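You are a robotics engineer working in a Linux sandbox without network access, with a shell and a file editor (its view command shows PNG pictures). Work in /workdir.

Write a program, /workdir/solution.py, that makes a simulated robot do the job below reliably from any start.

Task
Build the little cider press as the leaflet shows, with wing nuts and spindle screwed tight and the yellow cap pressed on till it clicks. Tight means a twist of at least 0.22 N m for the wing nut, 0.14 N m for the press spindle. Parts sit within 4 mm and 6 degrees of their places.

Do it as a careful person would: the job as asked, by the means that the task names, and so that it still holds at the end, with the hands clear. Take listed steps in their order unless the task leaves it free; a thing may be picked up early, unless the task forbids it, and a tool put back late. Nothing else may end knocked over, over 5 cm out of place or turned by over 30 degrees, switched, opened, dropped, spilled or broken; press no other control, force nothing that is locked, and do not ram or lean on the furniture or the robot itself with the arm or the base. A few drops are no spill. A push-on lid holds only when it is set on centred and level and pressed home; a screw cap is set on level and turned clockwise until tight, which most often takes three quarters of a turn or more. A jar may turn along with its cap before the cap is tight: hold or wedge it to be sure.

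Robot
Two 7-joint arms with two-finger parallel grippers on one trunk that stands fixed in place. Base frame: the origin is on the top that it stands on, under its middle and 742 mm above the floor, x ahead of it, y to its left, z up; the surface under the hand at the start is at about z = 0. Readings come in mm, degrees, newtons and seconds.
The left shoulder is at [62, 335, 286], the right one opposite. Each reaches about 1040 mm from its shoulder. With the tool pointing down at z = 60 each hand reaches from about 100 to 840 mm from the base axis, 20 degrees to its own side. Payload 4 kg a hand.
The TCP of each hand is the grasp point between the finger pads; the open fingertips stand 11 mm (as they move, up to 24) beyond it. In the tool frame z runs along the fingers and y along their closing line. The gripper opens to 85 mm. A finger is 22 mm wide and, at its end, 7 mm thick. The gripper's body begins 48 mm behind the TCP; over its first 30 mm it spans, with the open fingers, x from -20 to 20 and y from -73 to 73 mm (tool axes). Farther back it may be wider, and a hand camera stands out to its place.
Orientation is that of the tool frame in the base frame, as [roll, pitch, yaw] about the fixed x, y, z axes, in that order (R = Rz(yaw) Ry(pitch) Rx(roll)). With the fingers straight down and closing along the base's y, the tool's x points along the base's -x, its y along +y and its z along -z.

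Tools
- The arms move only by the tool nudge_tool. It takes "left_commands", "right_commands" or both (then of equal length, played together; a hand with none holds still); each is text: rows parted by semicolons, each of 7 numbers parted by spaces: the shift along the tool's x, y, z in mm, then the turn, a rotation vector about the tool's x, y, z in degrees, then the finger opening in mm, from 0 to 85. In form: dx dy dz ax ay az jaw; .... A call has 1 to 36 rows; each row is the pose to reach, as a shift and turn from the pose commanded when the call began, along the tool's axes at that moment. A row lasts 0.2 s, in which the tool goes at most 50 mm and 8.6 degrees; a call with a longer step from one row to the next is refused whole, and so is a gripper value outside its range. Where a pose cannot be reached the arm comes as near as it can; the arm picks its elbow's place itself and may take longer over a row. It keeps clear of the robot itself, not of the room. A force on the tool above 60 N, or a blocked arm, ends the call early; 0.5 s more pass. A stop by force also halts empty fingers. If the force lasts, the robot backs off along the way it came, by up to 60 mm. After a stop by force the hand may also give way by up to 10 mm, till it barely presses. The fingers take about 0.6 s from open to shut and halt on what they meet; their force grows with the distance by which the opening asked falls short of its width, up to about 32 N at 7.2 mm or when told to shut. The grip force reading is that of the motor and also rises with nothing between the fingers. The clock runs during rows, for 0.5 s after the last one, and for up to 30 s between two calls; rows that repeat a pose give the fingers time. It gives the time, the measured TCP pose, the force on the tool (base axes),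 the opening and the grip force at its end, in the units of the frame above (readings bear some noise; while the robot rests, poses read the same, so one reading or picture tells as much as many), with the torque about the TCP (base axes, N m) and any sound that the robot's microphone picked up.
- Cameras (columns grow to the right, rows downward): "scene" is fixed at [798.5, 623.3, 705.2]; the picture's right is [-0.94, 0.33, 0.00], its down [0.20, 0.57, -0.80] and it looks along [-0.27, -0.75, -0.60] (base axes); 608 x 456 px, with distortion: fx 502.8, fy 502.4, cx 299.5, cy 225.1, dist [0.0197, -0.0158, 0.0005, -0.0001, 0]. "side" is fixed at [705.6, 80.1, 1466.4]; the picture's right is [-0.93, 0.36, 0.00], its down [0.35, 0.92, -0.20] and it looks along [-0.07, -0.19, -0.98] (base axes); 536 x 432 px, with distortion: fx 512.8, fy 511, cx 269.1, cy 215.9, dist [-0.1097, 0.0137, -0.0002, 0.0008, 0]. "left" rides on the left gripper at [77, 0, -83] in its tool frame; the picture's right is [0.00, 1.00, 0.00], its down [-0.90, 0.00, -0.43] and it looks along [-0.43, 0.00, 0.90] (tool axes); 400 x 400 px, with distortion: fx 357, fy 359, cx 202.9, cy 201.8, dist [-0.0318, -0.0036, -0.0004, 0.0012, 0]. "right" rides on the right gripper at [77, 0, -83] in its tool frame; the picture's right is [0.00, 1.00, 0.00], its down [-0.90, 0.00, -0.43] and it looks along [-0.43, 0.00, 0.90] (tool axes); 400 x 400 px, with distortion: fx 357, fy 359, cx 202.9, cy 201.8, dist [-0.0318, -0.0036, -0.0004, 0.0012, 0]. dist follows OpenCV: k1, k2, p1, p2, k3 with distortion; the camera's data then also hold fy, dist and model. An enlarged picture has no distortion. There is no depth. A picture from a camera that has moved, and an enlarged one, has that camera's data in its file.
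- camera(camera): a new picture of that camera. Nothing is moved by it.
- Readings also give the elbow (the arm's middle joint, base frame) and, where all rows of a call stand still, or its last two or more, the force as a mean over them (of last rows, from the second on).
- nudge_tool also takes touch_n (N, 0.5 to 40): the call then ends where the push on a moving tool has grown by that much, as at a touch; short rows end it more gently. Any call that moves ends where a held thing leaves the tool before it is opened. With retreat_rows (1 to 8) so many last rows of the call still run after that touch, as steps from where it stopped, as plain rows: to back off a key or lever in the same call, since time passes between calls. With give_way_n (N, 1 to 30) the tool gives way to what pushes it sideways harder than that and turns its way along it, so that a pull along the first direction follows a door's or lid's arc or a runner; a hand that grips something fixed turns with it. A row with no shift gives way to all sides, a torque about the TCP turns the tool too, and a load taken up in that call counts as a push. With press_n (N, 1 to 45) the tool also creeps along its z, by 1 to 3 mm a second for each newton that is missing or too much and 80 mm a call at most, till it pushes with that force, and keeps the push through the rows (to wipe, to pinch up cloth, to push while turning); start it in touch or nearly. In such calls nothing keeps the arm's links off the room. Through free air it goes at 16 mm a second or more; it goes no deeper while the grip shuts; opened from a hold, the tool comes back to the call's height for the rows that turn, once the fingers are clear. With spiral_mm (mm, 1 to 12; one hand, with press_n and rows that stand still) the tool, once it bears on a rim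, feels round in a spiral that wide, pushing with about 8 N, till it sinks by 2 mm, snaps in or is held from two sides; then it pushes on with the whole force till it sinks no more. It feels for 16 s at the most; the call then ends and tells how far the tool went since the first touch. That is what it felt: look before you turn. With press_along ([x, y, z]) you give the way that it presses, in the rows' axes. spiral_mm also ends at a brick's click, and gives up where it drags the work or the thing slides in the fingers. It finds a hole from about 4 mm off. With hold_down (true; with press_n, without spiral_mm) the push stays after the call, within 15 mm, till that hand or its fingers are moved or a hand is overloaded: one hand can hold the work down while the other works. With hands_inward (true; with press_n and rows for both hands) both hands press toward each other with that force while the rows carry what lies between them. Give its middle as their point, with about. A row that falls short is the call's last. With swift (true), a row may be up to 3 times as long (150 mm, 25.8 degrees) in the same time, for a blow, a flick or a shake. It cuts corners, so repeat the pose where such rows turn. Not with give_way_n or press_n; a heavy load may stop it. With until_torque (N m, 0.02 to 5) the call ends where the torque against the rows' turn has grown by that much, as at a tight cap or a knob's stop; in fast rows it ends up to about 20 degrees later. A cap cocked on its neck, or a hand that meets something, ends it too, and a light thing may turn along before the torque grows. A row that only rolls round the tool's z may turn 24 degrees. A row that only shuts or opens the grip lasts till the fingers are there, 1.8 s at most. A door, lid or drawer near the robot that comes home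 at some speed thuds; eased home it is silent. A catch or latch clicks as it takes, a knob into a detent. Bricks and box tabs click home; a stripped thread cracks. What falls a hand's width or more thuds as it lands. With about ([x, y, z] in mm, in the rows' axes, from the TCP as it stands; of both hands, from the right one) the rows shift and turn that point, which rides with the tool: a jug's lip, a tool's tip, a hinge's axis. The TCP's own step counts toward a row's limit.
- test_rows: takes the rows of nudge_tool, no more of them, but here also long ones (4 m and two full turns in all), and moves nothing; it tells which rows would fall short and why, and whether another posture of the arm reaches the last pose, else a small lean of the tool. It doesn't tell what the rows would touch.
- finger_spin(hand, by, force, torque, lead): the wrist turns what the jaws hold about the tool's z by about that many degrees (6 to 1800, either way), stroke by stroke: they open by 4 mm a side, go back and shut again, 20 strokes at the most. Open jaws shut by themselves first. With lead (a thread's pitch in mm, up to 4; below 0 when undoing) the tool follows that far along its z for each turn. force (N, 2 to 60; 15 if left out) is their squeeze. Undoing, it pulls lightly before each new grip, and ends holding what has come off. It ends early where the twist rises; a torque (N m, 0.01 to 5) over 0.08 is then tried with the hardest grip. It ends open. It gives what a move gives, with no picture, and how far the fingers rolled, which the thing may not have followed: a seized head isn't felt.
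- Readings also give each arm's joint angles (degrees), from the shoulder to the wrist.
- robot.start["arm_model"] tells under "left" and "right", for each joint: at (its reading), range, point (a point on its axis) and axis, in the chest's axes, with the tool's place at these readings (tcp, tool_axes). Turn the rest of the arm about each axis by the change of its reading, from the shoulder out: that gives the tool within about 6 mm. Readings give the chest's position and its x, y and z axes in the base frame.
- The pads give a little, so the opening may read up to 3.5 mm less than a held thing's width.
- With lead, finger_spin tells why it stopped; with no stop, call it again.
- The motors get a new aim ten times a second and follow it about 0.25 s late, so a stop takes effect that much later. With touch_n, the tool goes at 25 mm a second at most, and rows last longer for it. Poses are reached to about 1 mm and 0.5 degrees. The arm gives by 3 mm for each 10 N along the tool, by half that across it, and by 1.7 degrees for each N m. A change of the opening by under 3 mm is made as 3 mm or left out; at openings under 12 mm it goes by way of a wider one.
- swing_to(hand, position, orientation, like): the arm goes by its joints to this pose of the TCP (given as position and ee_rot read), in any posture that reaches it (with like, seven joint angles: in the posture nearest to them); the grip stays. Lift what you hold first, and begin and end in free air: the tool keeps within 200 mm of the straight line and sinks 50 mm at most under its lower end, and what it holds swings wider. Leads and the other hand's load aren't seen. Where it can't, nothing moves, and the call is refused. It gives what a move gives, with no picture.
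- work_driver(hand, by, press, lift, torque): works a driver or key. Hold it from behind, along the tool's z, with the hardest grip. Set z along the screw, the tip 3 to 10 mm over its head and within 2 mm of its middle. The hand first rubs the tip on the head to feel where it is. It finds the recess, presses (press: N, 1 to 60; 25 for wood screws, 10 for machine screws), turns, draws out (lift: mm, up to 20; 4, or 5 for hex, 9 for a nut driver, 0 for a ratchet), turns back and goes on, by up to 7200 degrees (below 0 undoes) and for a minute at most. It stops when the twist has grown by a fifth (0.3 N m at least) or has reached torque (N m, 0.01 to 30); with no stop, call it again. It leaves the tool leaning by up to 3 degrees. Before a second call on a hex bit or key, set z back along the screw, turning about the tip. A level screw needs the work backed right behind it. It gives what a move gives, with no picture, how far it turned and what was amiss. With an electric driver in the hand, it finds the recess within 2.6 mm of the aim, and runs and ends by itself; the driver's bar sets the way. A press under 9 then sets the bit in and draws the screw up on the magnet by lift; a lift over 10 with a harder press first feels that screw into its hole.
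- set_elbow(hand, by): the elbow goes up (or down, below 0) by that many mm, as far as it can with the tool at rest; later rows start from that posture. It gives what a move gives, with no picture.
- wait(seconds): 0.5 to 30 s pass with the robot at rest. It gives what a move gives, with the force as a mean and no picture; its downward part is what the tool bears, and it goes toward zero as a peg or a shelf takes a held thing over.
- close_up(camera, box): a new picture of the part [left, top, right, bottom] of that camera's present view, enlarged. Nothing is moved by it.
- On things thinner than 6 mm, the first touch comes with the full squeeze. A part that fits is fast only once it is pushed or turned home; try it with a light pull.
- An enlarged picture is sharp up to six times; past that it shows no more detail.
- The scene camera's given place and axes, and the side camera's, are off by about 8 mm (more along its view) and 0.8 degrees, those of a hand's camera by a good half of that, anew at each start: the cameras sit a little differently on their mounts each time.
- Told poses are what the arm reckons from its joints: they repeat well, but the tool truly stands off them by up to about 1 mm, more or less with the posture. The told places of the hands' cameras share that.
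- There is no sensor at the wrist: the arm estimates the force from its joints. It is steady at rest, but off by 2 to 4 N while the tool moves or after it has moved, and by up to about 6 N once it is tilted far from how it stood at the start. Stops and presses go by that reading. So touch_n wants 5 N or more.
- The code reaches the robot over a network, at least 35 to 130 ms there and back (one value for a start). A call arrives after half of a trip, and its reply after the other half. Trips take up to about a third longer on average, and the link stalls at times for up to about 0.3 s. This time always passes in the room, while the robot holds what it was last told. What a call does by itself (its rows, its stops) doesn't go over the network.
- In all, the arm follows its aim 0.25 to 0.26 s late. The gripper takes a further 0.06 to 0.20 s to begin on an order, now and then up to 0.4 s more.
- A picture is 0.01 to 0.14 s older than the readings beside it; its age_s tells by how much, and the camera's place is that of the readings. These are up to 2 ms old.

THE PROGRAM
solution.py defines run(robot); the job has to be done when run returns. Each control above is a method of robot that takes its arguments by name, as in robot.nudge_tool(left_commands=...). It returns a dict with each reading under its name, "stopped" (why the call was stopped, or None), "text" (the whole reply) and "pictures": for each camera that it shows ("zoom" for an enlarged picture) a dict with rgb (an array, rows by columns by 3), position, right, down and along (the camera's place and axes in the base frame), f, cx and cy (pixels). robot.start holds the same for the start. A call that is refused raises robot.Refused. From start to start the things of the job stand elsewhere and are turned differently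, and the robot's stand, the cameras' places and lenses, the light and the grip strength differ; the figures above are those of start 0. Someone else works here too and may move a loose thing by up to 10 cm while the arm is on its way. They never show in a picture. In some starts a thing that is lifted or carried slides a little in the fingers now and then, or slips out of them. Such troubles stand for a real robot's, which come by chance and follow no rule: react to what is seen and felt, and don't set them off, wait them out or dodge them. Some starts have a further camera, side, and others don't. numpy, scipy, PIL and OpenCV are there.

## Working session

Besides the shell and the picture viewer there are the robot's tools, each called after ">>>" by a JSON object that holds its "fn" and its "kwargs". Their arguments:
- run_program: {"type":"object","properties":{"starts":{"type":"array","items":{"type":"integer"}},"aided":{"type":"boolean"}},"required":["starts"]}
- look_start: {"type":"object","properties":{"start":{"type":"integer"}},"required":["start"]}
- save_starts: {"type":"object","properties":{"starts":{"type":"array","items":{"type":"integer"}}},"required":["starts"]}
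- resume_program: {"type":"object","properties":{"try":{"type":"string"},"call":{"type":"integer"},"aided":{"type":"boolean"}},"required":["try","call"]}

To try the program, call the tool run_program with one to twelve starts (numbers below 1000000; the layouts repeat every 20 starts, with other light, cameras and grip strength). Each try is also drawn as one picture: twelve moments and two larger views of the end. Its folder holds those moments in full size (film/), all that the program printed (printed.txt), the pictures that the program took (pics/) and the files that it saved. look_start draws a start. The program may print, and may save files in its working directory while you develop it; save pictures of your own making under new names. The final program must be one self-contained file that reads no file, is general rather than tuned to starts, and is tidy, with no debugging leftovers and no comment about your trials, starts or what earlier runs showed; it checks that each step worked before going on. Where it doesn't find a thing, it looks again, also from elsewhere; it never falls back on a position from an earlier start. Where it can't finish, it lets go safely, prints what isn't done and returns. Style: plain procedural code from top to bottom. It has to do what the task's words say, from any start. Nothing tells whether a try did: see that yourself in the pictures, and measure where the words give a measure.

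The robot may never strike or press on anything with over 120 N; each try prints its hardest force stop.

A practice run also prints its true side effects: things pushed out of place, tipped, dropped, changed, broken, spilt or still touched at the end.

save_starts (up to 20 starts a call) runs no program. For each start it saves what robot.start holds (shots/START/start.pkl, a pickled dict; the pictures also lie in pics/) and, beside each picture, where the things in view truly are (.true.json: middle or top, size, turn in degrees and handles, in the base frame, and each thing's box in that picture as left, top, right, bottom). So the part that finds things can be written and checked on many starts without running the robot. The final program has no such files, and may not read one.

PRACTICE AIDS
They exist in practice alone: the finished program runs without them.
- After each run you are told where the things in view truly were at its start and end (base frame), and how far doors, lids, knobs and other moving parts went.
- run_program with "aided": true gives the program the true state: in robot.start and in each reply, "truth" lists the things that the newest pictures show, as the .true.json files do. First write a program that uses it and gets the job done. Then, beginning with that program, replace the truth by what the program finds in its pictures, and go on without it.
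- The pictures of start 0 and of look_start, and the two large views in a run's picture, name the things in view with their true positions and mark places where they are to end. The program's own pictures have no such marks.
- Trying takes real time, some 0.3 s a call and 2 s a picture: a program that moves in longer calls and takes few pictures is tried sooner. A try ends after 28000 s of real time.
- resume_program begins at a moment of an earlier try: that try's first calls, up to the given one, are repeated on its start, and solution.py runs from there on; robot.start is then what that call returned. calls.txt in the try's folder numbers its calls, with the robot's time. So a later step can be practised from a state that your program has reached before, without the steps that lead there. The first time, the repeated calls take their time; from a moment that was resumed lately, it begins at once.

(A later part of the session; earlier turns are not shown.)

```bash
cd /workdir && cat src/60_handle* src/70_steps*
```

```text
# ---------------------------------------------------------------- choosing a grip
# A grip is the tool's pose in the part's frame. Goals are pairs of a cost and a pose in the press's frame.

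def contact(pinch, grip):
    """How long a stretch of the pinched faces the pads meet."""
    x, z = np.mgrid[-10:11, 0:24].reshape(2, -1)
    pad = moved(grip, np.c_[x, 0 * x, fingertips(pinch["width"]) - z])
    on_face = (np.abs(pad @ np.cross(grip[:3, 1], [0, 0, 1])) <= max(pinch["length"], 1)) & (pad[:, 2] >= pinch["low"]) & (pad[:, 2] <= pinch["high"])
    return norm(np.ptp(pad[on_face], axis=0)) if on_face.any() else 0.0


def grips_of(name, place):
    """The ways to pinch a part that lies at a place: their costs, pinches and grips."""
    ground, slope = lowest(name, place), np.degrees(np.arctan2(place[2, 1], place[2, 0]))
    for rank, pinch in enumerate(PINCHES[name]):
        tip = fingertips(pinch["width"])
        corners = np.array([[x, y * (pinch["opening"] / 2 + 7), tip] for x in (-11, 11) for y in (-1, 1)])
        if pinch["length"] == 0 or name == "hoop":
            yaws = (slope if tilt_of(place) > 2 else 0) + np.arange(0, 360, 30)
        else:
            yaws = (pinch["yaw"], pinch["yaw"] + 180)
        shifts = {"beam": [(x, 0) for x in (0, -40, 40, -75, 75, -110, 110)], "hoop": [(0, -HOOP_RADIUS), (0, HOOP_RADIUS)]}
        for yaw, lean in itertools.product(yaws, range(-176, 177, 8)):
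            turn = downward(0, 0, pinch["hold"] + 5 + 11 * abs(np.sin(np.radians(lean))), yaw)
            if tilt_of(place @ turn @ pose(pitch=lean)) < 180 - STEEPEST_LEAN or abs((place @ turn)[2, 1]) > 0.6:
                continue
            for (x, y), up in itertools.product(shifts.get(name, [(0, 0)]), (0, -4, -8, -14, 6, 13.5)):
                tool = place @ turn @ pose(x, y, -up, pitch=lean) @ pose(z=5 - tip)
                grip = inv(place) @ raised(tool, max(0.0, ground + 1.8 - moved(tool, corners)[:, 2].min()))
                stretch = contact(pinch, grip)
                if stretch >= 4:
                    yield (12 if name == "nut" else 6) * rank + abs(x) / 8 + 3 * bool(up) + abs(up) / 3 + 2 * max(0, 8 - stretch), pinch, grip


def crowding(room, tool, things, weight):
    """A cost for coming near things with the hand; with a weight of BARRED they must not be touched."""
    free = clearance(room, tool, things)
    return max(0.0, 8 - free) / 2 + weight * (np.clip(2 - free, 0, 15) if weight < BARRED else free < 0.5)


def best_goal(hand, name, pinch, grip, goals, limit=BARRED):
    """The cost and the pose of the goal that suits a grip best, of those that cost less than the limit."""
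    part, press, options, best = PARTS[name], state[hand]["press"], [], None
    for cost, goal in goals:
        tool = press @ goal @ grip
        cost += strain(hand, tool)
        if cost < limit:
            camera_outside = tool[:2, 0] @ (tool - press)[:2, 3] > 0
            options.append((cost + strain(hand, raised(tool, part["mouth"] + 15)) / 1.01 + 1.5 * camera_outside, press @ goal))
    for cost, goal in sorted(options, key=lambda option: option[0]):
        if cost < min(limit, 0.9 * BARRED):
            room, tool = hand_shape(pinch["width"], pinch["width"] + 9), raised(goal @ grip, part["rest"] - 1)
            cost += crowding(room, tool, fixed_things(hand), BARRED) + crowding(room, tool, loose_parts(), 5)
            limit, best = (cost, goal) if cost < limit else (limit, best)
    return limit, best


def stand_off(name, pinch, grip):
    """How far back along its axis the tool must be for the fingertips to be clear of the part."""
    points = moved(inv(grip), SHAPES[name]["points"])
    return fingertips(pinch["width"]) - points[np.abs(points[:, 0]) < 25, 2].min() + 8


def plan(name, guess, goals, failed):
    """The hand, the part's pose, the pinch and the grip that suit both its place and a goal, unlike the tool poses that failed."""
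    options, best, limit = [], None, 0.9 * BARRED
    for place in [guess, upended(name, guess)] if name in REVERSIBLE and tilt_of(guess) > 30 else [guess]:
        for cost, pinch, grip in grips_of(name, place):
            tool = place @ grip
            cost += 8 * sum(np.abs(six_of(inv(tool) @ other)).max() < 7 for other in failed)
            options += [(cost + strain(hand, tool) + 2 * is_parked(hand), hand, place, pinch, grip) for hand in HANDS]
    for cost, hand, place, pinch, grip in sorted(options, key=lambda option: option[0]):
        if cost >= limit:
            break
        tool, hover = place @ grip, place @ grip @ pose(z=-stand_off(name, pinch, grip) - 35)
        cost += max(strain(hand, hover), strain(hand, raised(tool, 60))) / 1.01
        cost += best_goal(hand, name, pinch, grip, goals, limit - cost)[0] if cost < limit else 0
        for extra, opening in ((0, pinch["opening"]), (4, pinch["width"] + 9)):
            room = hand_shape(pinch["width"], opening)
            if cost + extra < limit - 0.5 and clearance(room, tool, [(body_of(name), place)]) > -0.5:
                extra += (crowding(room, tool, fixed_things(hand), BARRED) + crowding(room, hover, fixed_things(hand), BARRED)
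                          + crowding(room, tool, loose_parts() + state["stands"], 5))
                if cost + extra < limit - 0.5:
                    limit, best = cost + extra, (hand, place, dict(pinch, opening=opening), grip)
    return best


def resting_goals(name, near):
    """Free places on the board for a part to be gripped anew: upright, or else on its side."""
    press, things, goals = state["left"]["press"], standing("left") + loose_parts() + state["stands"], []
    taken = points_of(things)[:, :2]
    spots = [pose(x, y) for x in (-370, -290, -210, 0, 210, 290, 370) for y in (-40, 20, 80, 160)]
    spots.sort(key=lambda spot: gap(press @ spot, near) + 2 * spot[1, 3] - 12 * min(80, cdist([(press @ spot)[:2, 3]], taken).min()))
    turns = [pose(pitch=0)] + [pose(pitch=90) @ pose(yaw=spin) for spin in range(0, 360, SHAPES[name]["period"] // 2 or 30)]
    for (rank, spot), yaw, turn in itertools.product(enumerate(spots[:4]), range(0, 360, 45), turns):
        goal = spot @ pose(yaw=yaw) @ turn @ pose(*-SHAPES[name]["middle"])
        goal = raised(goal, BOARD - lowest(name, goal))
        if clearance(SHAPES[name], press @ goal, things) > 10:
            goals.append((rank + tilt_of(goal) / 2, goal))
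    return goals


# ---------------------------------------------------------------- taking and placing

def holds(hand, pinch):
    return -4 < state[hand]["width"] - pinch["width"] < 3


def let_go(hand, opening, distance):
    """Opens the fingers and draws them back along the tool."""
    state[hand]["load"] = None
    set_jaw(hand, opening)
    glide(hand, state[hand]["aim"] @ pose(z=-distance), step=25)


def fetch(name, guess, goals, failed):
    """Lifts the part that lies at about the guessed place. Gives the hand that holds it."""
    way = plan(name, guess, goals, failed) or plan(name, guess, resting_goals(name, guess), failed)
    if way is None:
        state["found"][name].append(guess)
        raise Trouble(f"the {name} lies where the fingers cannot get at it")
    hand, guess, pinch, grip = way
    arm, back = state[use(hand)], stand_off(name, pinch, grip)
    failed.append(guess @ grip)
    state["trail"] = middle_of(name, guess)
    travel(hand, guess @ grip @ pose(z=-back - 35), pinch["opening"])
    place = inspect(hand, name, guess)
    if place is None:
        raise Trouble(f"the {name} is not where it was seen")
    if np.abs(six_of(inv(guess) @ place)).max() > 6:
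        state["found"][name].insert(0, place)
        state["trail"] = None
        raise Trouble(f"the {name} has shifted")
    glide(hand, place @ grip @ pose(z=-back))
    feel(hand, place @ grip)
    seen = inspect(hand, name, place)
    if seen is not None and gap(seen, place) < 3.5 and contact(pinch, inv(seen) @ arm["pose"]) >= 4:
        set_jaw(hand, 0)
    if arm["jaw"] > 0 or not holds(hand, pinch):
        let_go(hand, pinch["opening"], back + 20)
        raise Trouble(f"the {name} was not gripped")
    centred = inv(grip)
    centred[[0, 2], 3] = (inv(arm["pose"]) @ seen)[[0, 2], 3]
    arm.update(load=name, pinch=pinch, grip=inv(centred), source=seen)
    state["trail"] = None
    lift(hand, 55 if stand_under(name, seen) else 25)
    return hand


def measure_hold(hand):
    """Finds from a picture how the part lies in the fingers now; it may have slid or swung. Gives the view."""
    arm, name = state[hand], state[hand]["load"]
    thing = SHAPES[name]
    view = look(hand, middle_of(name, held_pose(hand)), thing["radius"] + 12)
    check_load(hand)
    tool, others = view["tool"], standing(hand)
    expected = tool @ inv(arm["grip"])
    pads = tool @ pose(z=fingertips(arm["width"]) - 6) @ pose(pitch=np.degrees(np.arctan2(-tool[2, 0], -tool[2, 2])))
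    edges = visible_edges(thing, expected, view, others)
    slides = np.array([pads @ pose(x, 0, z, pitch=pitch) for x in range(-8, 9) for z in range(-5, 15) for pitch in range(-24, 25, 2)])
    slides = slides @ inv(pads) @ expected
    ranks = np.argsort(-agreement(view, slides, edges[::1 + len(edges) // 120], 2.0).mean(axis=1))
    spin = bool(thing["period"]) or abs(expected[:3, 2] @ pads[:3, 2]) < 0.9
    place, quality = fit([view], thing, expected, (0.7, 0.7, 1.5, 0.7, 1, 0.7 * spin), others=others, pivot=pads)
    slid, merit = best_fit([view], thing, slides[ranks[:40:8]], (2, 0.7, 3, 1.5, 4, 2 * spin), others=others, pivot=pads)
    if merit > quality + 0.12:
        place, quality = slid, merit
    if quality < 0.4 or not holds(hand, arm["pinch"]):
        raise Trouble(f"the {name} lies askew in the fingers")
    arm["grip"] = inv(place) @ tool
    return view


def tip_target(hand, point):
    """The aim that brings the middle of the held part's underside to a point, without turning the tool."""
    arm = state[hand]
    target = arm["aim"].copy()
    target[:3, 3] = point + (arm["pose"] - held_pose(hand))[:3, 3]
    return target


def insert(hand, goal):
    """Lowers the held part into its place, as far as the fingers can follow it, and lets it go."""
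    arm, name = state[hand], state[hand]["load"]
    part, width = PARTS[name], arm["pinch"]["width"]
    travel(hand, raised(goal @ arm["grip"], part["mouth"] + 12))
    for x, y in ((0, 0), (0, 0), (0, 0.8), (0, -0.8), (1.2, 0), (-1.2, 0), (0, 1.6), (0, -1.6), (2.4, 0), (-2.4, 0)):
        for _ in range(3):
            view = measure_hold(hand)
            turn = six_of(inv(goal) @ held_pose(hand))[3:]
            depth = next((depth for depth in np.arange(-3, part["mouth"], 0.5)
                          if clearance(hand_shape(width, width + 9), raised(goal @ arm["grip"], depth), standing(hand)) > 1.2), BARRED)
            if depth > part["rest"] + 1 or strain(hand, goal @ arm["grip"]) >= BARRED:
                raise Trouble(f"the {name} cannot be set in as it lies in the fingers")
            if norm(turn) > 0.8:
                glide(hand, raised(goal @ arm["grip"], part["mouth"] + 9))
            if norm(turn) < 3:
                break
        point = moved(pose(*goal[:3, 3], heading(arm["pose"])), np.array([x, y, 0]))
        if name == "stave":
            others = standing(hand) + [(SHAPES[name], held_pose(hand))]
            seen, quality = fit([view], SHAPES["stripes"], arm["press"], (1, 1, 0, 0, 0, 0.1), (1.2, 0.8), others)
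            point += (seen @ inv(arm["press"]) @ goal - goal)[:3, 3] * (quality > 0.6)
        glide(hand, tip_target(hand, point + [0, 0, part["mouth"] + 4]))
        feel(hand, tip_target(hand, point + [0, 0, depth]), 7)
        if held_pose(hand)[2, 3] - goal[2, 3] < max(part["rest"], depth + 1):
            let_go(hand, width + 9, stand_off(name, arm["pinch"], arm["grip"]) + 32)
            return
        lift(hand, goal[2, 3] + part["mouth"] + 9 - held_pose(hand)[2, 3])
    raise Trouble(f"the {name} does not go in")


def set_down(hand):
    """Sets a part that is still held down on the board, or else where it was taken from."""
    arm, name = state[hand], state[hand]["load"]
    if name:
        goal = best_goal(hand, name, arm["pinch"], arm["grip"], resting_goals(name, held_pose(hand)))[1]
        goal = arm["source"] if goal is None else goal
        travel(hand, raised(goal @ arm["grip"], 40))
        feel(hand, raised(goal @ arm["grip"], -12), 6)
        state["trail"] = middle_of(name, held_pose(hand))
        let_go(hand, arm["pinch"]["opening"], stand_off(name, arm["pinch"], arm["grip"]) + 20)


def locate(views, hand, name, goal, low, high):
    """The pose of a part that has been let go between two heights above its goal, or None."""
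    thing, others, starts = SHAPES[name], standing(hand), []
    for yaw in np.arange(0, thing["period"], 4) if name in ("nut", "spindle") else [0]:
        stack = np.array([raised(goal, z) @ pose(yaw=yaw) for z in np.arange(low, high + 0.1, 0.7)])
        scores = sum(agreement(view, stack, visible_edges(thing, stack[0], view, others), 1.5).mean(axis=1) for view in views)
        starts += [(scores[k], stack[k]) for k in np.argsort(-scores)[:2]]
    starts = [start for _, start in sorted(starts, key=lambda start: -start[0])[:6]] + [goal]
    loose = 1.5 if name in ("hoop", "plate", "block") else 0.4
    place, quality = best_fit(views, thing, starts, (loose, loose, 2, 1, 1, 3 * bool(thing["period"])), others=others)
    return place if quality > 0.35 else None
# ---------------------------------------------------------------- making a part fast
# Each of these takes the hand that let the part go and the part's home, and gives its place in the press's frame.

def see_home(hand, name, home):
    """Looks whether a part that only has to be put in its place is home."""
    press, radius = state[hand]["press"], SHAPES[name]["radius"] + 10
    goal = press @ home
    middle = middle_of(name, goal) + [0, 0, SHAPES[name]["height"] / 5]
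    for count in (0, 3) if name in ("stave", "handle") else (2, 3):
        views = look_around(hand, middle, radius, count, 10) if count else [look(hand, middle, radius)]
        place = locate(views, hand, name, goal, -2, PARTS[name]["mouth"] / 2 + 5) if views else None
        if place is not None and place[2, 3] - goal[2, 3] < 2.8 and np.abs(six_of(inv(goal) @ place)).max() < 4:
            return inv(press) @ pose(*place[:2, 3], goal[2, 3], yaw_of(place))
    raise Trouble(f"the {name} is not home")


def roll(hand, angle, jaw, **options):
    """Turns the tool about its own axis, clockwise from above."""
    start, count = state[hand]["aim"], int(abs(angle) / 23) + 1
    return send(hand, [start @ pose(yaw=angle * (k + 1) / count) for k in range(count)], jaw, **options)


def tighten(hand, idle, limits):
    """Turns on in small steps. Tells whether the twist rose to a limit: a count of last readings and their mean."""
    readings = []
    while len(readings) < 24 and wrist_turn(hand, state[hand]["aim"]) > -165:
        start = state[hand]["aim"]
        send(hand, [start @ pose(yaw=2)] + [start @ pose(yaw=4)] * 3)
        readings.append(state[hand]["torque"][2] - idle)
        if any(len(readings) >= count and np.mean(readings[-count:]) >= mean for count, mean in limits):
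            return True
    return False


def screw_down(hand, name, home):
    """Screws a nut or the spindle, which sits at the start of its thread, down in half turns till it is tight."""
    lead, opening, alarm, limits = THREADS[name]
    hand = use(nearest_hand(state[hand]["press"] @ home))
    arm, thing, pinch = state[hand], SHAPES[name], PINCHES[name][0]
    goal, idle, tight = arm["press"] @ home, [0.0], False
    hold = goal[2, 3] + pinch["hold"] + fingertips(pinch["width"])
    for _ in range(6):
        travel(hand, downward(*goal[:2, 3], goal[2, 3] + thing["height"] + 60, azimuth(hand, goal) + 60), opening)
        view = look(hand, middle_of(name, goal) + [0, 0, 5 + thing["height"] / 5], thing["radius"] + 10)
        place = locate([view], hand, name, goal, -1, 12)
        if place is None or gap(place, goal) > 2.5 or tilt_of(place) > 6:
            raise Trouble(f"the {name} is not on its thread")
        height = place[2, 3] - goal[2, 3]
        if tight and height < 2:
            return inv(arm["press"]) @ pose(*place[:2, 3], goal[2, 3], yaw_of(place))
        tools = [downward(*place[:2, 3], hold + max(0, height), yaw_of(place) + yaw) for yaw in range(0, 360, thing["period"])]
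        tool, tight = min(tools, key=lambda tool: abs(wrist_turn(hand, tool) - 30)), False
        glide(hand, raised(tool, 25))
        for _ in range(int(2 * height / lead) + 4) if feel(hand, tool) else ():
            set_jaw(hand, 0)
            if not holds(hand, pinch):
                break
            angle = wrist_turn(hand, arm["aim"]) + 90
            if roll(hand, angle, 0, until_torque=alarm)["stopped"] or height - angle / 360 * lead < -0.6:
                tight = tighten(hand, np.median(idle), limits)
                break
            idle.append(arm["torque"][2])
            height -= angle / 360 * lead
            set_jaw(hand, opening)
            roll(hand, -180, opening)
            glide(hand, downward(*place[:2, 3], hold + max(0, height), heading(arm["aim"])))
        let_go(hand, opening, 30)
    raise Trouble(f"the {name} does not come tight")


def press_on(hand, name, home):
    """Pushes the cap down with the shut fingertips, step by step, till it clicks."""
    hand = use(nearest_hand(state[hand]["press"] @ home))
    arm, thing = state[hand], SHAPES[name]
    goal = arm["press"] @ home
    target = downward(*goal[:2, 3], goal[2, 3] + thing["height"] + fingertips(0), azimuth(hand, goal))
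    travel(hand, raised(target, 45), 48)
    place = locate([look(hand, middle_of(name, goal), thing["radius"] + 10)], hand, name, goal, -1, 8)
    if place is None or gap(place, goal) > 2.5:
        raise Trouble(f"the {name} is not on the spindle")
    glide(hand, raised(target, 25), 0)
    glide(hand, raised(target, 10))
    idle, state["sounds"] = arm["force"][2], ""
    feel(hand, raised(target, -10), 6)
    for _ in range(30):
        if clicked() or arm["force"][2] - idle > 50:
            break
        if send(hand, [raised(arm["aim"], -1), *[raised(arm["aim"], -2)] * 3])["stopped"]:
            break
    lift(hand, arm["pose"][2, 3] - arm["aim"][2, 3] + 40)
    if not clicked():
        raise Trouble(f"the {name} did not click")
    return home


def clicked():
    return "snap" in state["sounds"] or "click" in state["sounds"]


# ---------------------------------------------------------------- the job

def homes(name, centre, yaw=0.0, cost=0.0):
    """The goals at which a part is home on the upright through a pose, at all the yaws that serve."""
    period = 30 if name == "nut" else SHAPES[name]["period"] or 30
    return [(cost, pose(*centre[:2, 3], PARTS[name]["home"], yaw + turn)) for turn in range(0, 360, period)]


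def mount(name, goals, make_fast=see_home):
    """Fetches a part, sets it in at one of the goals and makes it fast. Gives its place in the press's frame."""
    failed = []
    for _ in range(14):
        try:
            for hand in HANDS:
                set_down(hand)
            guess = whereabouts(name)
            if guess is None:
                break
            hand = fetch(name, guess, goals, failed)
            arm = state[hand]
            goal = best_goal(hand, name, arm["pinch"], arm["grip"], goals)[1]
            if goal is None:
                raise Trouble(f"the {name} needs another grip")
            insert(hand, goal)
            state["trail"] = middle_of(name, goal)
            place = make_fast(hand, name, inv(arm["press"]) @ goal)
            state.update(trail=None, built=state["built"] + [(name, place)])
            return place
        except Trouble as trouble:
            print(f"Trying again: {trouble}.")
    raise Trouble(f"the {name} could not be mounted")


def build(done):
    centre = np.eye(4)
    find_press()
    survey()
    sockets = [pose(yaw=yaw) @ pose(STAVE_RADIUS, yaw=90) for yaw in (180, 0, 216, 324, 144, 36, 252, 288, 108, 72)]
    while sockets:
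        stave = mount("stave", [goal for rank, socket in enumerate(sockets) for goal in homes("stave", socket, yaw_of(socket), 4 * rank)])
        sockets = [socket for socket in sockets if gap(socket, stave) > 10]
    done.append("staves")
    mount("hoop", homes("hoop", centre))
    done.append("hoop")
    plate = mount("plate", homes("plate", centre))
    done.append("plate")
    mount("block", homes("block", plate))
    done.append("block")
    beam = mount("beam", homes("beam", centre))
    done.append("beam")
    for post in (pose(-POST_RADIUS), pose(POST_RADIUS)):
        mount("nut", homes("nut", post), screw_down)
    done.append("wing nuts")
    spindle = mount("spindle", homes("spindle", beam, 2), screw_down)
    done.append("spindle")
    state["headway"] = BOARD + SHAPES["spindle's stand"]["height"]
    mount("handle", homes("handle", spindle, wrapped(yaw_of(spindle), 90)))
    done.append("handle")
    mount("cap", homes("cap", spindle), press_on)
    done.append("cap")


def run(robot):
    begin(robot)
    done = []
    try:
        build(done)
    except (Trouble, robot.Refused) as trouble:
        print(f"Stopped: {trouble}.")
    for step, hand in itertools.product((set_down, park), HANDS):
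        try:
            step(hand)
        except (Trouble, robot.Refused) as trouble:
            print(f"The {hand} hand could not clear up: {trouble}.")
    missing = [step for step in ("staves", "hoop", "plate", "block", "beam", "wing nuts", "spindle", "handle", "cap") if step not in done]
    print("Not done: " + ", ".join(missing) + "." if missing else "The press is built.")
```

```bash
cd /workdir && for f in dev/build.py dev/hook.py dev/drop.py dev/x11.py dev/ld.py dev/sv.py dev/t4.py dev/t5.py dev/ed.py; do echo "### $f"; cat $f; done; ls runs; df -h . | tail -1
```

```text
### dev/build.py
import sys,glob
parts=[open(f).read().strip('\n') for f in sorted(glob.glob('src/*.py'))]
out='\n\n\n'.join(parts)+'\n'
for f in sys.argv[1:]: out+='\n'+open('dev/'+f+'.py').read()
open('solution.py','w').write(out);compile(out,'s','exec');print(len(out.splitlines()),'lines')
### dev/hook.py

# ---- dev hook
import pickle as _pk, time as _tm, sys as _sys, traceback as _tb
np.set_printoptions(suppress=True,precision=2,linewidth=250,legacy='1.25')
_V=[];_T0=_tm.time();_N=[0,0.0];_LOG=open('log.txt','w',buffering=1)
_print=print
def log(*a): _print('%4d %6.1f'%tuple(_N),*a,file=_LOG)
def print(*a): log('##',*a);_print('%4d'%_N[0],*a)
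def P6(m): return None if m is None else np.r_[m[:3,3],Rotation.from_matrix(m[:3,:3]).as_euler('xyz',degrees=True)[::-1]].round(1)
def _who(k=2):
    f=_sys._getframe(k);out=[]
    while f and len(out)<2:
        if f.f_code.co_name not in('g','<genexpr>','<listcomp>','follow','glide','look_around','send','look'): out.append(f.f_code.co_name)
        f=f.f_back
    return '<'.join(out)
_look=look
def look(hand,*a,**k):
    v=_look(hand,*a,**k);v['n']=len(_V);v['hand']=hand;v['width']=state[hand]['width'];_V.append(v['n']);v['by']=_who();v['call']=_N[0]
    with open('views.pkl','ab') as f: _pk.dump({k:v[k] for k in('pose','tool','f','centre','rgb','n','hand','width','by','call')},f)
    return v
_fit=fit;_F=[]
def fit(views,thing,place,*a,**k):
    r=_fit(views,thing,place,*a,**k)
    name=[n for n,s in SHAPES.items() if s is thing]
    d=dict(name=name[0] if name else '?',views=[v.get('n') for v in views],cams=[v['pose'] for v in views],start=place,place=r[0],q=r[1]);_F.append(d)
    with open('fits.pkl','ab') as f: _pk.dump(d,f)
    return r
_send=send
def send(hand,poses,jaw=None,**o):
    who=_who();a=state[hand];r=None
    try:
        r=_send(hand,poses,jaw,**o);return r
    finally:
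        e=six_of(inv(poses[-1])@a['pose']);stop=(r['stopped'] if r else 'EXC') or ''
        extra={k:v for k,v in (r or {}).items() if not k.startswith(('left','right','chest','text','time','stopped','pictures')) or 'short' in k}
        if stop or np.abs(e).max()>2.5 or extra or who.startswith(('tighten','press_on')) or (who.startswith('roll') and jaw==0) or (a['load'] and abs(a['width']-a['pinch']['width'])>2.5 and a['jaw']==0):
            log('  send',who,hand,len(poses),P6(a['pose']),'e',e.round(1),'F',a['force'].round(1),'T',a['torque'],'w',a['width'],stop.replace('the force on the tool changed by as much as was asked','touch').split(';')[0][:90],extra or '', a['joints'] if np.abs(e).max()>2.5 and not stop else '')
def _wrap(name,fmt):
    f=globals()[name]
    def g(*a,**k):
        n=len(_F);t=_tm.process_time();pre=state[a[0]].get('grip') if a and isinstance(a[0],str) and a[0] in HANDS else None
        try: r=f(*a,**k)
        except Trouble:
            if name=='measure_hold': log(name,'FAILED',_q(_F[n:]))
            raise
        t=_tm.process_time()-t;log(name,fmt(a,r,_F[n:],pre),'cpu %.0f'%t if t>3 else '');return r
    globals()[name]=g
_q=lambda F:'v%s q'%(F[-1]['views'] if F else '')+' '.join('%.2f'%f['q'] for f in F[:9])
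_D=lambda a,b:None if b is None else six_of(inv(a)@b).round(1)
_wrap('inspect',lambda a,r,F,p:f"{a[0]} {a[1]} {P6(r)} d {_D(a[2],r)} {_q(F)}")
_wrap('measure_hold',lambda a,r,F,p:f"{a[0]} {state[a[0]]['load']} w {state[a[0]]['width']} d {_D(p,state[a[0]]['grip'])} free {_D(p,inv(max(F[1:],key=lambda f:f['q'])['place'])@r['tool'])} {_q(F)}")
_wrap('locate',lambda a,r,F,p:f"{a[1]} {a[2]} {_D(a[3],r)} {_q(F)}")
_wrap('spot',lambda a,r,F,p:f"{a[1]} v{[v['n'] for v in a[0]]} "+' '.join('%.2f%s%s'%(q,np.r_[middle_of(a[1],P),tilt_of(P)].round().astype(int).tolist(),'' if is_possible(a[1],P) else 'x') for P,q in r[:PARTS[a[1]]['count']+3]))
_wrap('pin_down',lambda a,r,F,p:f"{a[1]} {middle_of(a[1],r[0]).round(1)} {P6(r[0])[3:]} possible {is_possible(a[1],r[0])} {_q(F)}")
_wrap('search',lambda a,r,F,p:f"{a[0]} {a[1].round()} -> {P6(r)}")
_wrap('plan',lambda a,r,F,p:f"{a[0]} {len(a[2])} goals "+('None' if r is None else f"{r[0]} w{r[2]['width']}/{r[2]['opening']} grip {P6(r[3])} tool {P6(r[1]@r[3])} joints {state[r[0]]['joints']}"))
_wrap('calibrate',lambda a,r,F,p:f"{a[0]} {r} {P6(state[a[0]]['press'])} {six_of(inv(state[a[0]]['told mount'])@state[a[0]]['mount'])}")
_wrap('tighten',lambda a,r,F,p:f"{a[:2]} {r}")
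_let_go=let_go
def let_go(hand,*a):
    if state[hand]['load']: log('let_go',state[hand]['load'],'in press frame',P6(inv(state[hand]['press'])@held_pose(hand)))
    return _let_go(hand,*a)
def dump_state(name='state.pkl'):
    _pk.dump({k:v for k,v in state.items() if k!='robot'},open(name,'wb'))
def load_state(robot,path):
    state.update(_pk.load(open(path,'rb')));state['robot']=robot
    note(robot.wait(seconds=.5))
    for h in HANDS: state[h]['aim']=state[h]['pose']
class _R:
    def __init__(s,r): s.r=r;s.start=r.start;s.Refused=r.Refused
    def __getattr__(s,n):
        def f(*a,**k):
            x=getattr(s.r,n)(*a,**k);_N[0]+=1;_N[1]=x.get('time_s',_N[1])
            if n=='swing_to': log('swing',k,x['text'][:200],x[k['hand']+'_joint angles'])
            return x
        return f
_whereabouts=whereabouts
def whereabouts(name):
    log('=====',name,'real %.0f'%(_tm.time()-_T0))
    if name!='stave' or len(state['built'])==1 or state['trail'] is not None: dump_state('state_%d.pkl'%_N[0])
    return _whereabouts(name)
_run=run
def run(robot):
    try: _run(_R(robot))
    except Exception: log(_tb.format_exc());_print(_tb.format_exc()[-600:])
    log('end real %.0f'%(_tm.time()-_T0));dump_state()
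### dev/drop.py

# ---- dev: forced drops
_rng=np.random.default_rng(int(abs(_tm.time()*1000))%100000)
DROPS={}
_insert=insert
def insert(hand,goal):
    arm=state[hand];name=arm['load']
    if DROPS.get(name) and DROPS[name].pop(0):
        rec=[];g=globals();f=g['follow']
        class Stop(Exception): pass
        def grab(h,poses,jaw=None): rec.extend(poses);raise Stop
        g['follow']=grab
        try: travel(hand,raised(goal@arm['grip'],PARTS[name]['mouth']+12))
        except Stop: pass
        g['follow']=f
        k=max(1,int(len(rec)*_rng.uniform(.1,.85)));arm['load']=None
        rows=rec[:k+2][-30:] if k+2<=30 else None
        if rows is None: follow(hand,rec[:k-20]);rows=rec[k-20:k+2]
        text='; '.join(' '.join('%.3f'%v for v in [*six_of(inv(arm['aim'])@p),0 if i<len(rows)-3 else 85]) for i,p in enumerate(rows))
        r=note(state['robot'].nudge_tool(**{hand+'_commands':text}));arm.update(aim=arm['pose'],jaw=85)
        state['trail']=middle_of(name,held_pose(hand));log('FORCED DROP',name,state['trail'].round(),r.get('heard'))
        raise Trouble('forced drop')
    return _insert(hand,goal)
### dev/x11.py

def build(done):
    find_press();survey()
    c=np.mean([middle_of('stave',p) for p in state['found']['stave']],axis=0);h=use(nearest_hand(pose(*c)))
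    log('stave views',[v['n'] for v in look_around(h,c+[0,0,25],135,5,6)])
    DROPS['stave']=[0,1,0,1,0,1]
    sockets = [pose(yaw=yaw) @ pose(STAVE_RADIUS, yaw=90) for yaw in (180, 0, 216, 324, 144, 36, 252, 288, 108, 72)]
    for k in range(4):
        if k==1: state['right']['joints']=[120]*7;use('right')
        stave = mount("stave", [goal for rank, socket in enumerate(sockets) for goal in homes("stave", socket, yaw_of(socket), 4 * rank)])
        sockets = [socket for socket in sockets if gap(socket, stave) > 10]
### dev/ld.py
import pickle,sys,glob,numpy as np,time,re
exec('\n'.join(open(f).read() for f in sorted(glob.glob('src/*.py'))))
from show import sheet
np.set_printoptions(suppress=True,precision=2,linewidth=200)
def P6(m): return None if m is None else np.r_[m[:3,3],Rotation.from_matrix(m[:3,:3]).as_euler('xyz',degrees=True)[::-1]].round(2)
def rd(p):
    out=[]
    with open(p,'rb') as f:
        while 1:
            try: out.append(pickle.load(f))
            except EOFError: return out
def rdir(n):
    n=str(n).split('_');return sorted(glob.glob(f'runs/{int(n[0]):03d}_start'+(n[1] if n[1:] else '*')))[0]
def views(n):
    V=rd(rdir(n)+'/views.pkl')
    for v in V:
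        v['image']=60*np.log(cv2.GaussianBlur(v['rgb'].astype(np.float32),(0,0),.8)+40);v['fingers']=[(finger_shape(v['width']),v['tool'])];v['slant']=1.1
    return V
def draw(v,thing,P,im=None,col=(0,255,255),k=1,others=()):
    if im is None: im=cv2.resize(v['rgb'],None,fx=k,fy=k,interpolation=cv2.INTER_CUBIC)
    E=visible_edges(thing,P,v,others)
    for p in project(v,moved(P,E[:,:3])): cv2.circle(im,tuple(np.round(((p+.5)*k-.5)*16).astype(int).tolist()),12,col,-1,cv2.LINE_AA,4)
    return im
def setup(n):
    "state as after find_press, from an old run"
    st=pickle.load(open(rdir(n)+'/state.pkl','rb'))
    state.clear();state.update(built=[("base",np.eye(4))],shunned=[("table",np.eye(4))]+[("leaflet's space",pose(x)) for x in(-250,250)],found={},stands=[],trail=None,headway=117.,sounds='')
    for h in HANDS:
        a=st[h];p=a['press']
        if p[:2,1]@p[:2,3]<0: a['press']=p@pose(yaw=180)
        a['load']=None;state[h]=a
    return st
# board arrangement in the press frame
TRUE={'hoop':[(290,-25)],'plate':[(-230,-45)],'block':[(-365,-60)],'beam':[(0,160)],'handle':[(-260,60)],'spindle':[(-200,150)],'nut':[(-275,150),(-350,150)],'cap':[(-390,60)],'stave':[(201+46*k,y) for k in range(5) for y in(104,172)]}
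### dev/sv.py
# sv.py RUN cols size n n n-m ... : views with the last fits drawn
from ld import *
V=views(sys.argv[1]);F=rd(rdir(sys.argv[1])+'/fits.pkl') if glob.glob(rdir(sys.argv[1])+'/fits.pkl') else []
ids=[]
for a in sys.argv[4:]:
    if a=='raw': F=[];continue
    a=a.split('-');ids+=range(int(a[0]),min(len(V),int(a[-1])+1))
ims=[];lab=[]
for i in ids:
    v=V[i];im=v['rgb'].copy();l=str(i);best={}
    for f in F:
        if i in f['views'] and (f['name'] not in best or len(f['views'])>len(best[f['name']]['views']) or f['q']>best[f['name']]['q']): best[f['name']]=f
    for f,c in zip(best.values(),[(0,255,255),(0,255,0),(255,0,255),(255,255,0)]*5):
        if f['name'] in SHAPES: draw(dict(v,pose=f['cams'][f['views'].index(i)]),SHAPES[f['name']],f['place'],im,c);l+=' %s %.2f'%(f['name'],f['q'])
    ims.append(im);lab.append(l)
sheet(ims,lab,'dev/m.png',int(sys.argv[2]),int(sys.argv[3]))
### dev/t4.py
from ld import *
import ld
_spot=spot
def spot2(views,name,*a):
    t=time.time();r=_spot(views,name,*a);T=np.array(TRUE[name])
    s=''
    for p,q in r[:PARTS[name]['count']+3]:
        d=norm(T-(inv(P)@p)[:2,3],axis=1).min();s+=' %.2f%s'%(q,('' if is_possible(name,p) else 'i') if d<5 else '(X%s)'%('' if is_possible(name,p) else 'i'))
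    print(name,s,end=' | ');return r
ld.spot=spot2
for n in sys.argv[1:]:
    setup(n);V=views(n);S=[v for v in V if v.get('by')=='survey'][:8] or V[17:25]
    t=time.time();P=state['left']['press']
    list_parts(S)
    bad=[(k,(inv(P)@p)[:2,3].round()) for k,ps in state['found'].items() for p in ps if norm(np.array(TRUE[k])-(inv(P)@p)[:2,3],axis=1).min()>5]
    print('\n  ==',n,len(S),'found',sum(map(len,state['found'].values())),'bad',bad,'%.0fs'%(time.time()-t),flush=True)
### dev/t5.py
from ld import *
import ld
def truthlist():
    P=state['left']['press']
    state['found']={k:[P@pose(x,y,BOARD,90*(k=='stave')) for x,y in v] for k,v in TRUE.items()}
    state['stands']=[s for k,v in state['found'].items() for p in v for s in stand_under(k,p)]
    state['shunned']=[s for s in state['shunned'] if s[1][0,3]<=0]
    for h in HANDS: state[h]['pose']=downward(*PARK[h],0)
def sockets_goals(sockets): return [goal for rank, socket in enumerate(sockets) for goal in homes("stave", socket, yaw_of(socket), 4 * rank)]
SOCK=[pose(yaw=yaw) @ pose(STAVE_RADIUS, yaw=90) for yaw in (180, 0, 216, 324, 144, 36, 252, 288, 108, 72)]
def depth_of(hand,name,pinch,grip,goal):
    w=pinch['width'];return next((d for d in np.arange(-3, PARTS[name]["mouth"], 0.5) if clearance(hand_shape(w, w + 9), raised(goal @ grip, d), standing(hand)) > 1.2), BARRED)
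def sim(name,goals,guess=None,keep=True):
    t=time.time();guess=state['found'][name].pop(0) if guess is None else guess
    w=plan(name,guess,goals,[])
    if w is None: print(name,'NO PLAN %.1fs'%(time.time()-t));return
    hand,place,pinch,grip=w;c,goal=best_goal(hand,name,pinch,grip,goals);home=inv(state[hand]['press'])@goal
    print(name,hand,'w',pinch['width'],pinch['opening'],'grip',P6(grip).round(),'ct %.0f'%contact(pinch,grip),'home',P6(home)[:4].round(),'cost %.1f'%c,'depth',depth_of(hand,name,pinch,grip,goal),'ang',wrist_angles(hand,place@grip).round(),wrist_angles(hand,goal@grip).round(),'%.1fs'%(time.time()-t),flush=True)
    if keep:
        state['built'].append((name,home))
        for h in HANDS: state[h]['pose']=downward(*PARK[h],0) if h!=hand else goal
    return home
if __name__=='__main__':
  for n in sys.argv[1:]:
    setup(n);truthlist();S=list(SOCK);c=np.eye(4)
    while S:
        h=sim('stave',sockets_goals(S));S=[s for s in S if gap(s,h)>10]
    for k in('hoop','plate','block','beam'): sim(k,homes(k,c))
    for x in(-108,108): sim('nut',homes('nut',pose(x)))
    sim('spindle',homes('spindle',c,2));sim('handle',homes('handle',c));sim('cap',homes('cap',c))
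### dev/ed.py
def sub(f,a,b):
    f='src/'+f if '/' not in f else f
    s=open(f).read();assert s.count(a)==1,(f,s.count(a),a);open(f,'w').write(s.replace(a,b))
002_start0
003_start0
004_start0
005_start0
006_start0
007_start0
008_start0
008_start5
009_start0
010_start0
011_start0
012_start0
013_start0
014_start0
015_start0
016_start0
017_start0
018_start0
019_start0
019_start5
020_start1
020_start2
020_start3
020_start4
020_start6
020_start7
021_start0
021_start2
021_start6
/dev/vda        252G  3.2G   78G   4% /
```

```bash
cd /workdir && python3 dev/sv.py 21_6 4 480 raw 36-39 47-50 53-56 && grep -n "FORCED\|search\|=====\|##" runs/021_start6/log.txt | cut -c1-170 | head -70
```

```text
13: 104  173.5 ===== stave real 187
21: 128  217.8 ===== stave real 248
25: 138  232.4 FORCED DROP stave [387.  20. 217.] thud
26: 138  232.4 ## Trying again: forced drop.
27: 138  232.4 ===== stave real 264
30: 152  259.0 search stave [387.  20. 217.] -> None cpu 60
42: 181  337.6 ## Trying again: the stave is not home.
43: 181  337.6 ===== stave real 450
46: 193  354.2 search stave [389.  28.  90.] -> None cpu 53
50: 204  402.5 FORCED DROP stave [388.  19. 218.] thud
51: 204  402.5 ## Trying again: forced drop.
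52: 204  402.5 ===== stave real 571
55: 218  429.0 search stave [388.  19. 218.] -> None cpu 52
86: 281  522.4 ## Trying again: the stave lies askew in the fingers.
89: 285  533.0 ===== stave real 786
93: 306  578.1 search stave [ 198. -104.   58.] -> [ 211.5 -119.3   18.8 -134.3    1.3   70.1] cpu 15
96: 306  578.1 ## Trying again: the stave lies where the fingers cannot get at it.
97: 306  578.1 ===== stave real 832
101: 317  598.0 FORCED DROP stave [352. -53. 275.] thud
102: 317  598.0 ## Trying again: forced drop.
103: 317  598.0 ===== stave real 848
107: 338  663.5 search stave [352. -53. 275.] -> [ 386.7  -38.2   37.4 -126.8   -1.5  -89.9] cpu 52
120: 353  700.2 ## Trying again: the stave slipped out of the fingers.
121: 353  700.2 ===== stave real 984
125: 377  773.1 search stave [441. 130. 154.] -> [459.1  68.6  63.4 -47.9  -0.9  89.7] cpu 60
128: 377  773.1 ## Trying again: the stave lies where the fingers cannot get at it.
129: 377  773.1 ===== stave real 1096
132: 382  787.5 ## Trying again: the stave is not where it was seen.
133: 382  787.5 ===== stave real 1108
136: 403  821.8 search stave [ 325. -269.   64.] -> [ 346.2 -258.1   12.   135.3    0.     0. ] cpu 4
170: 471  890.8 ## Trying again: the stave cannot be set in as it lies in the fingers.
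173: 473  898.8 ## Trying again: the right hand did not get to [ 342. -263.  164.].
176: 475  901.2 ## Trying again: the right hand did not get to [ 342. -263.  164.].
179: 477  903.7 ## Trying again: the right hand did not get to [ 342. -263.  164.].
182: 479  906.1 ## Trying again: the right hand did not get to [ 342. -263.  164.].
183: 479  906.1 ## Stopped: the stave could not be mounted.
186: 481  908.5 ## The right hand could not clear up: the right hand did not get to [ 342. -263.  164.].
188: 482  912.8 ## Not done: staves, hoop, plate, block, beam, wing nuts, spindle, handle, cap.
```

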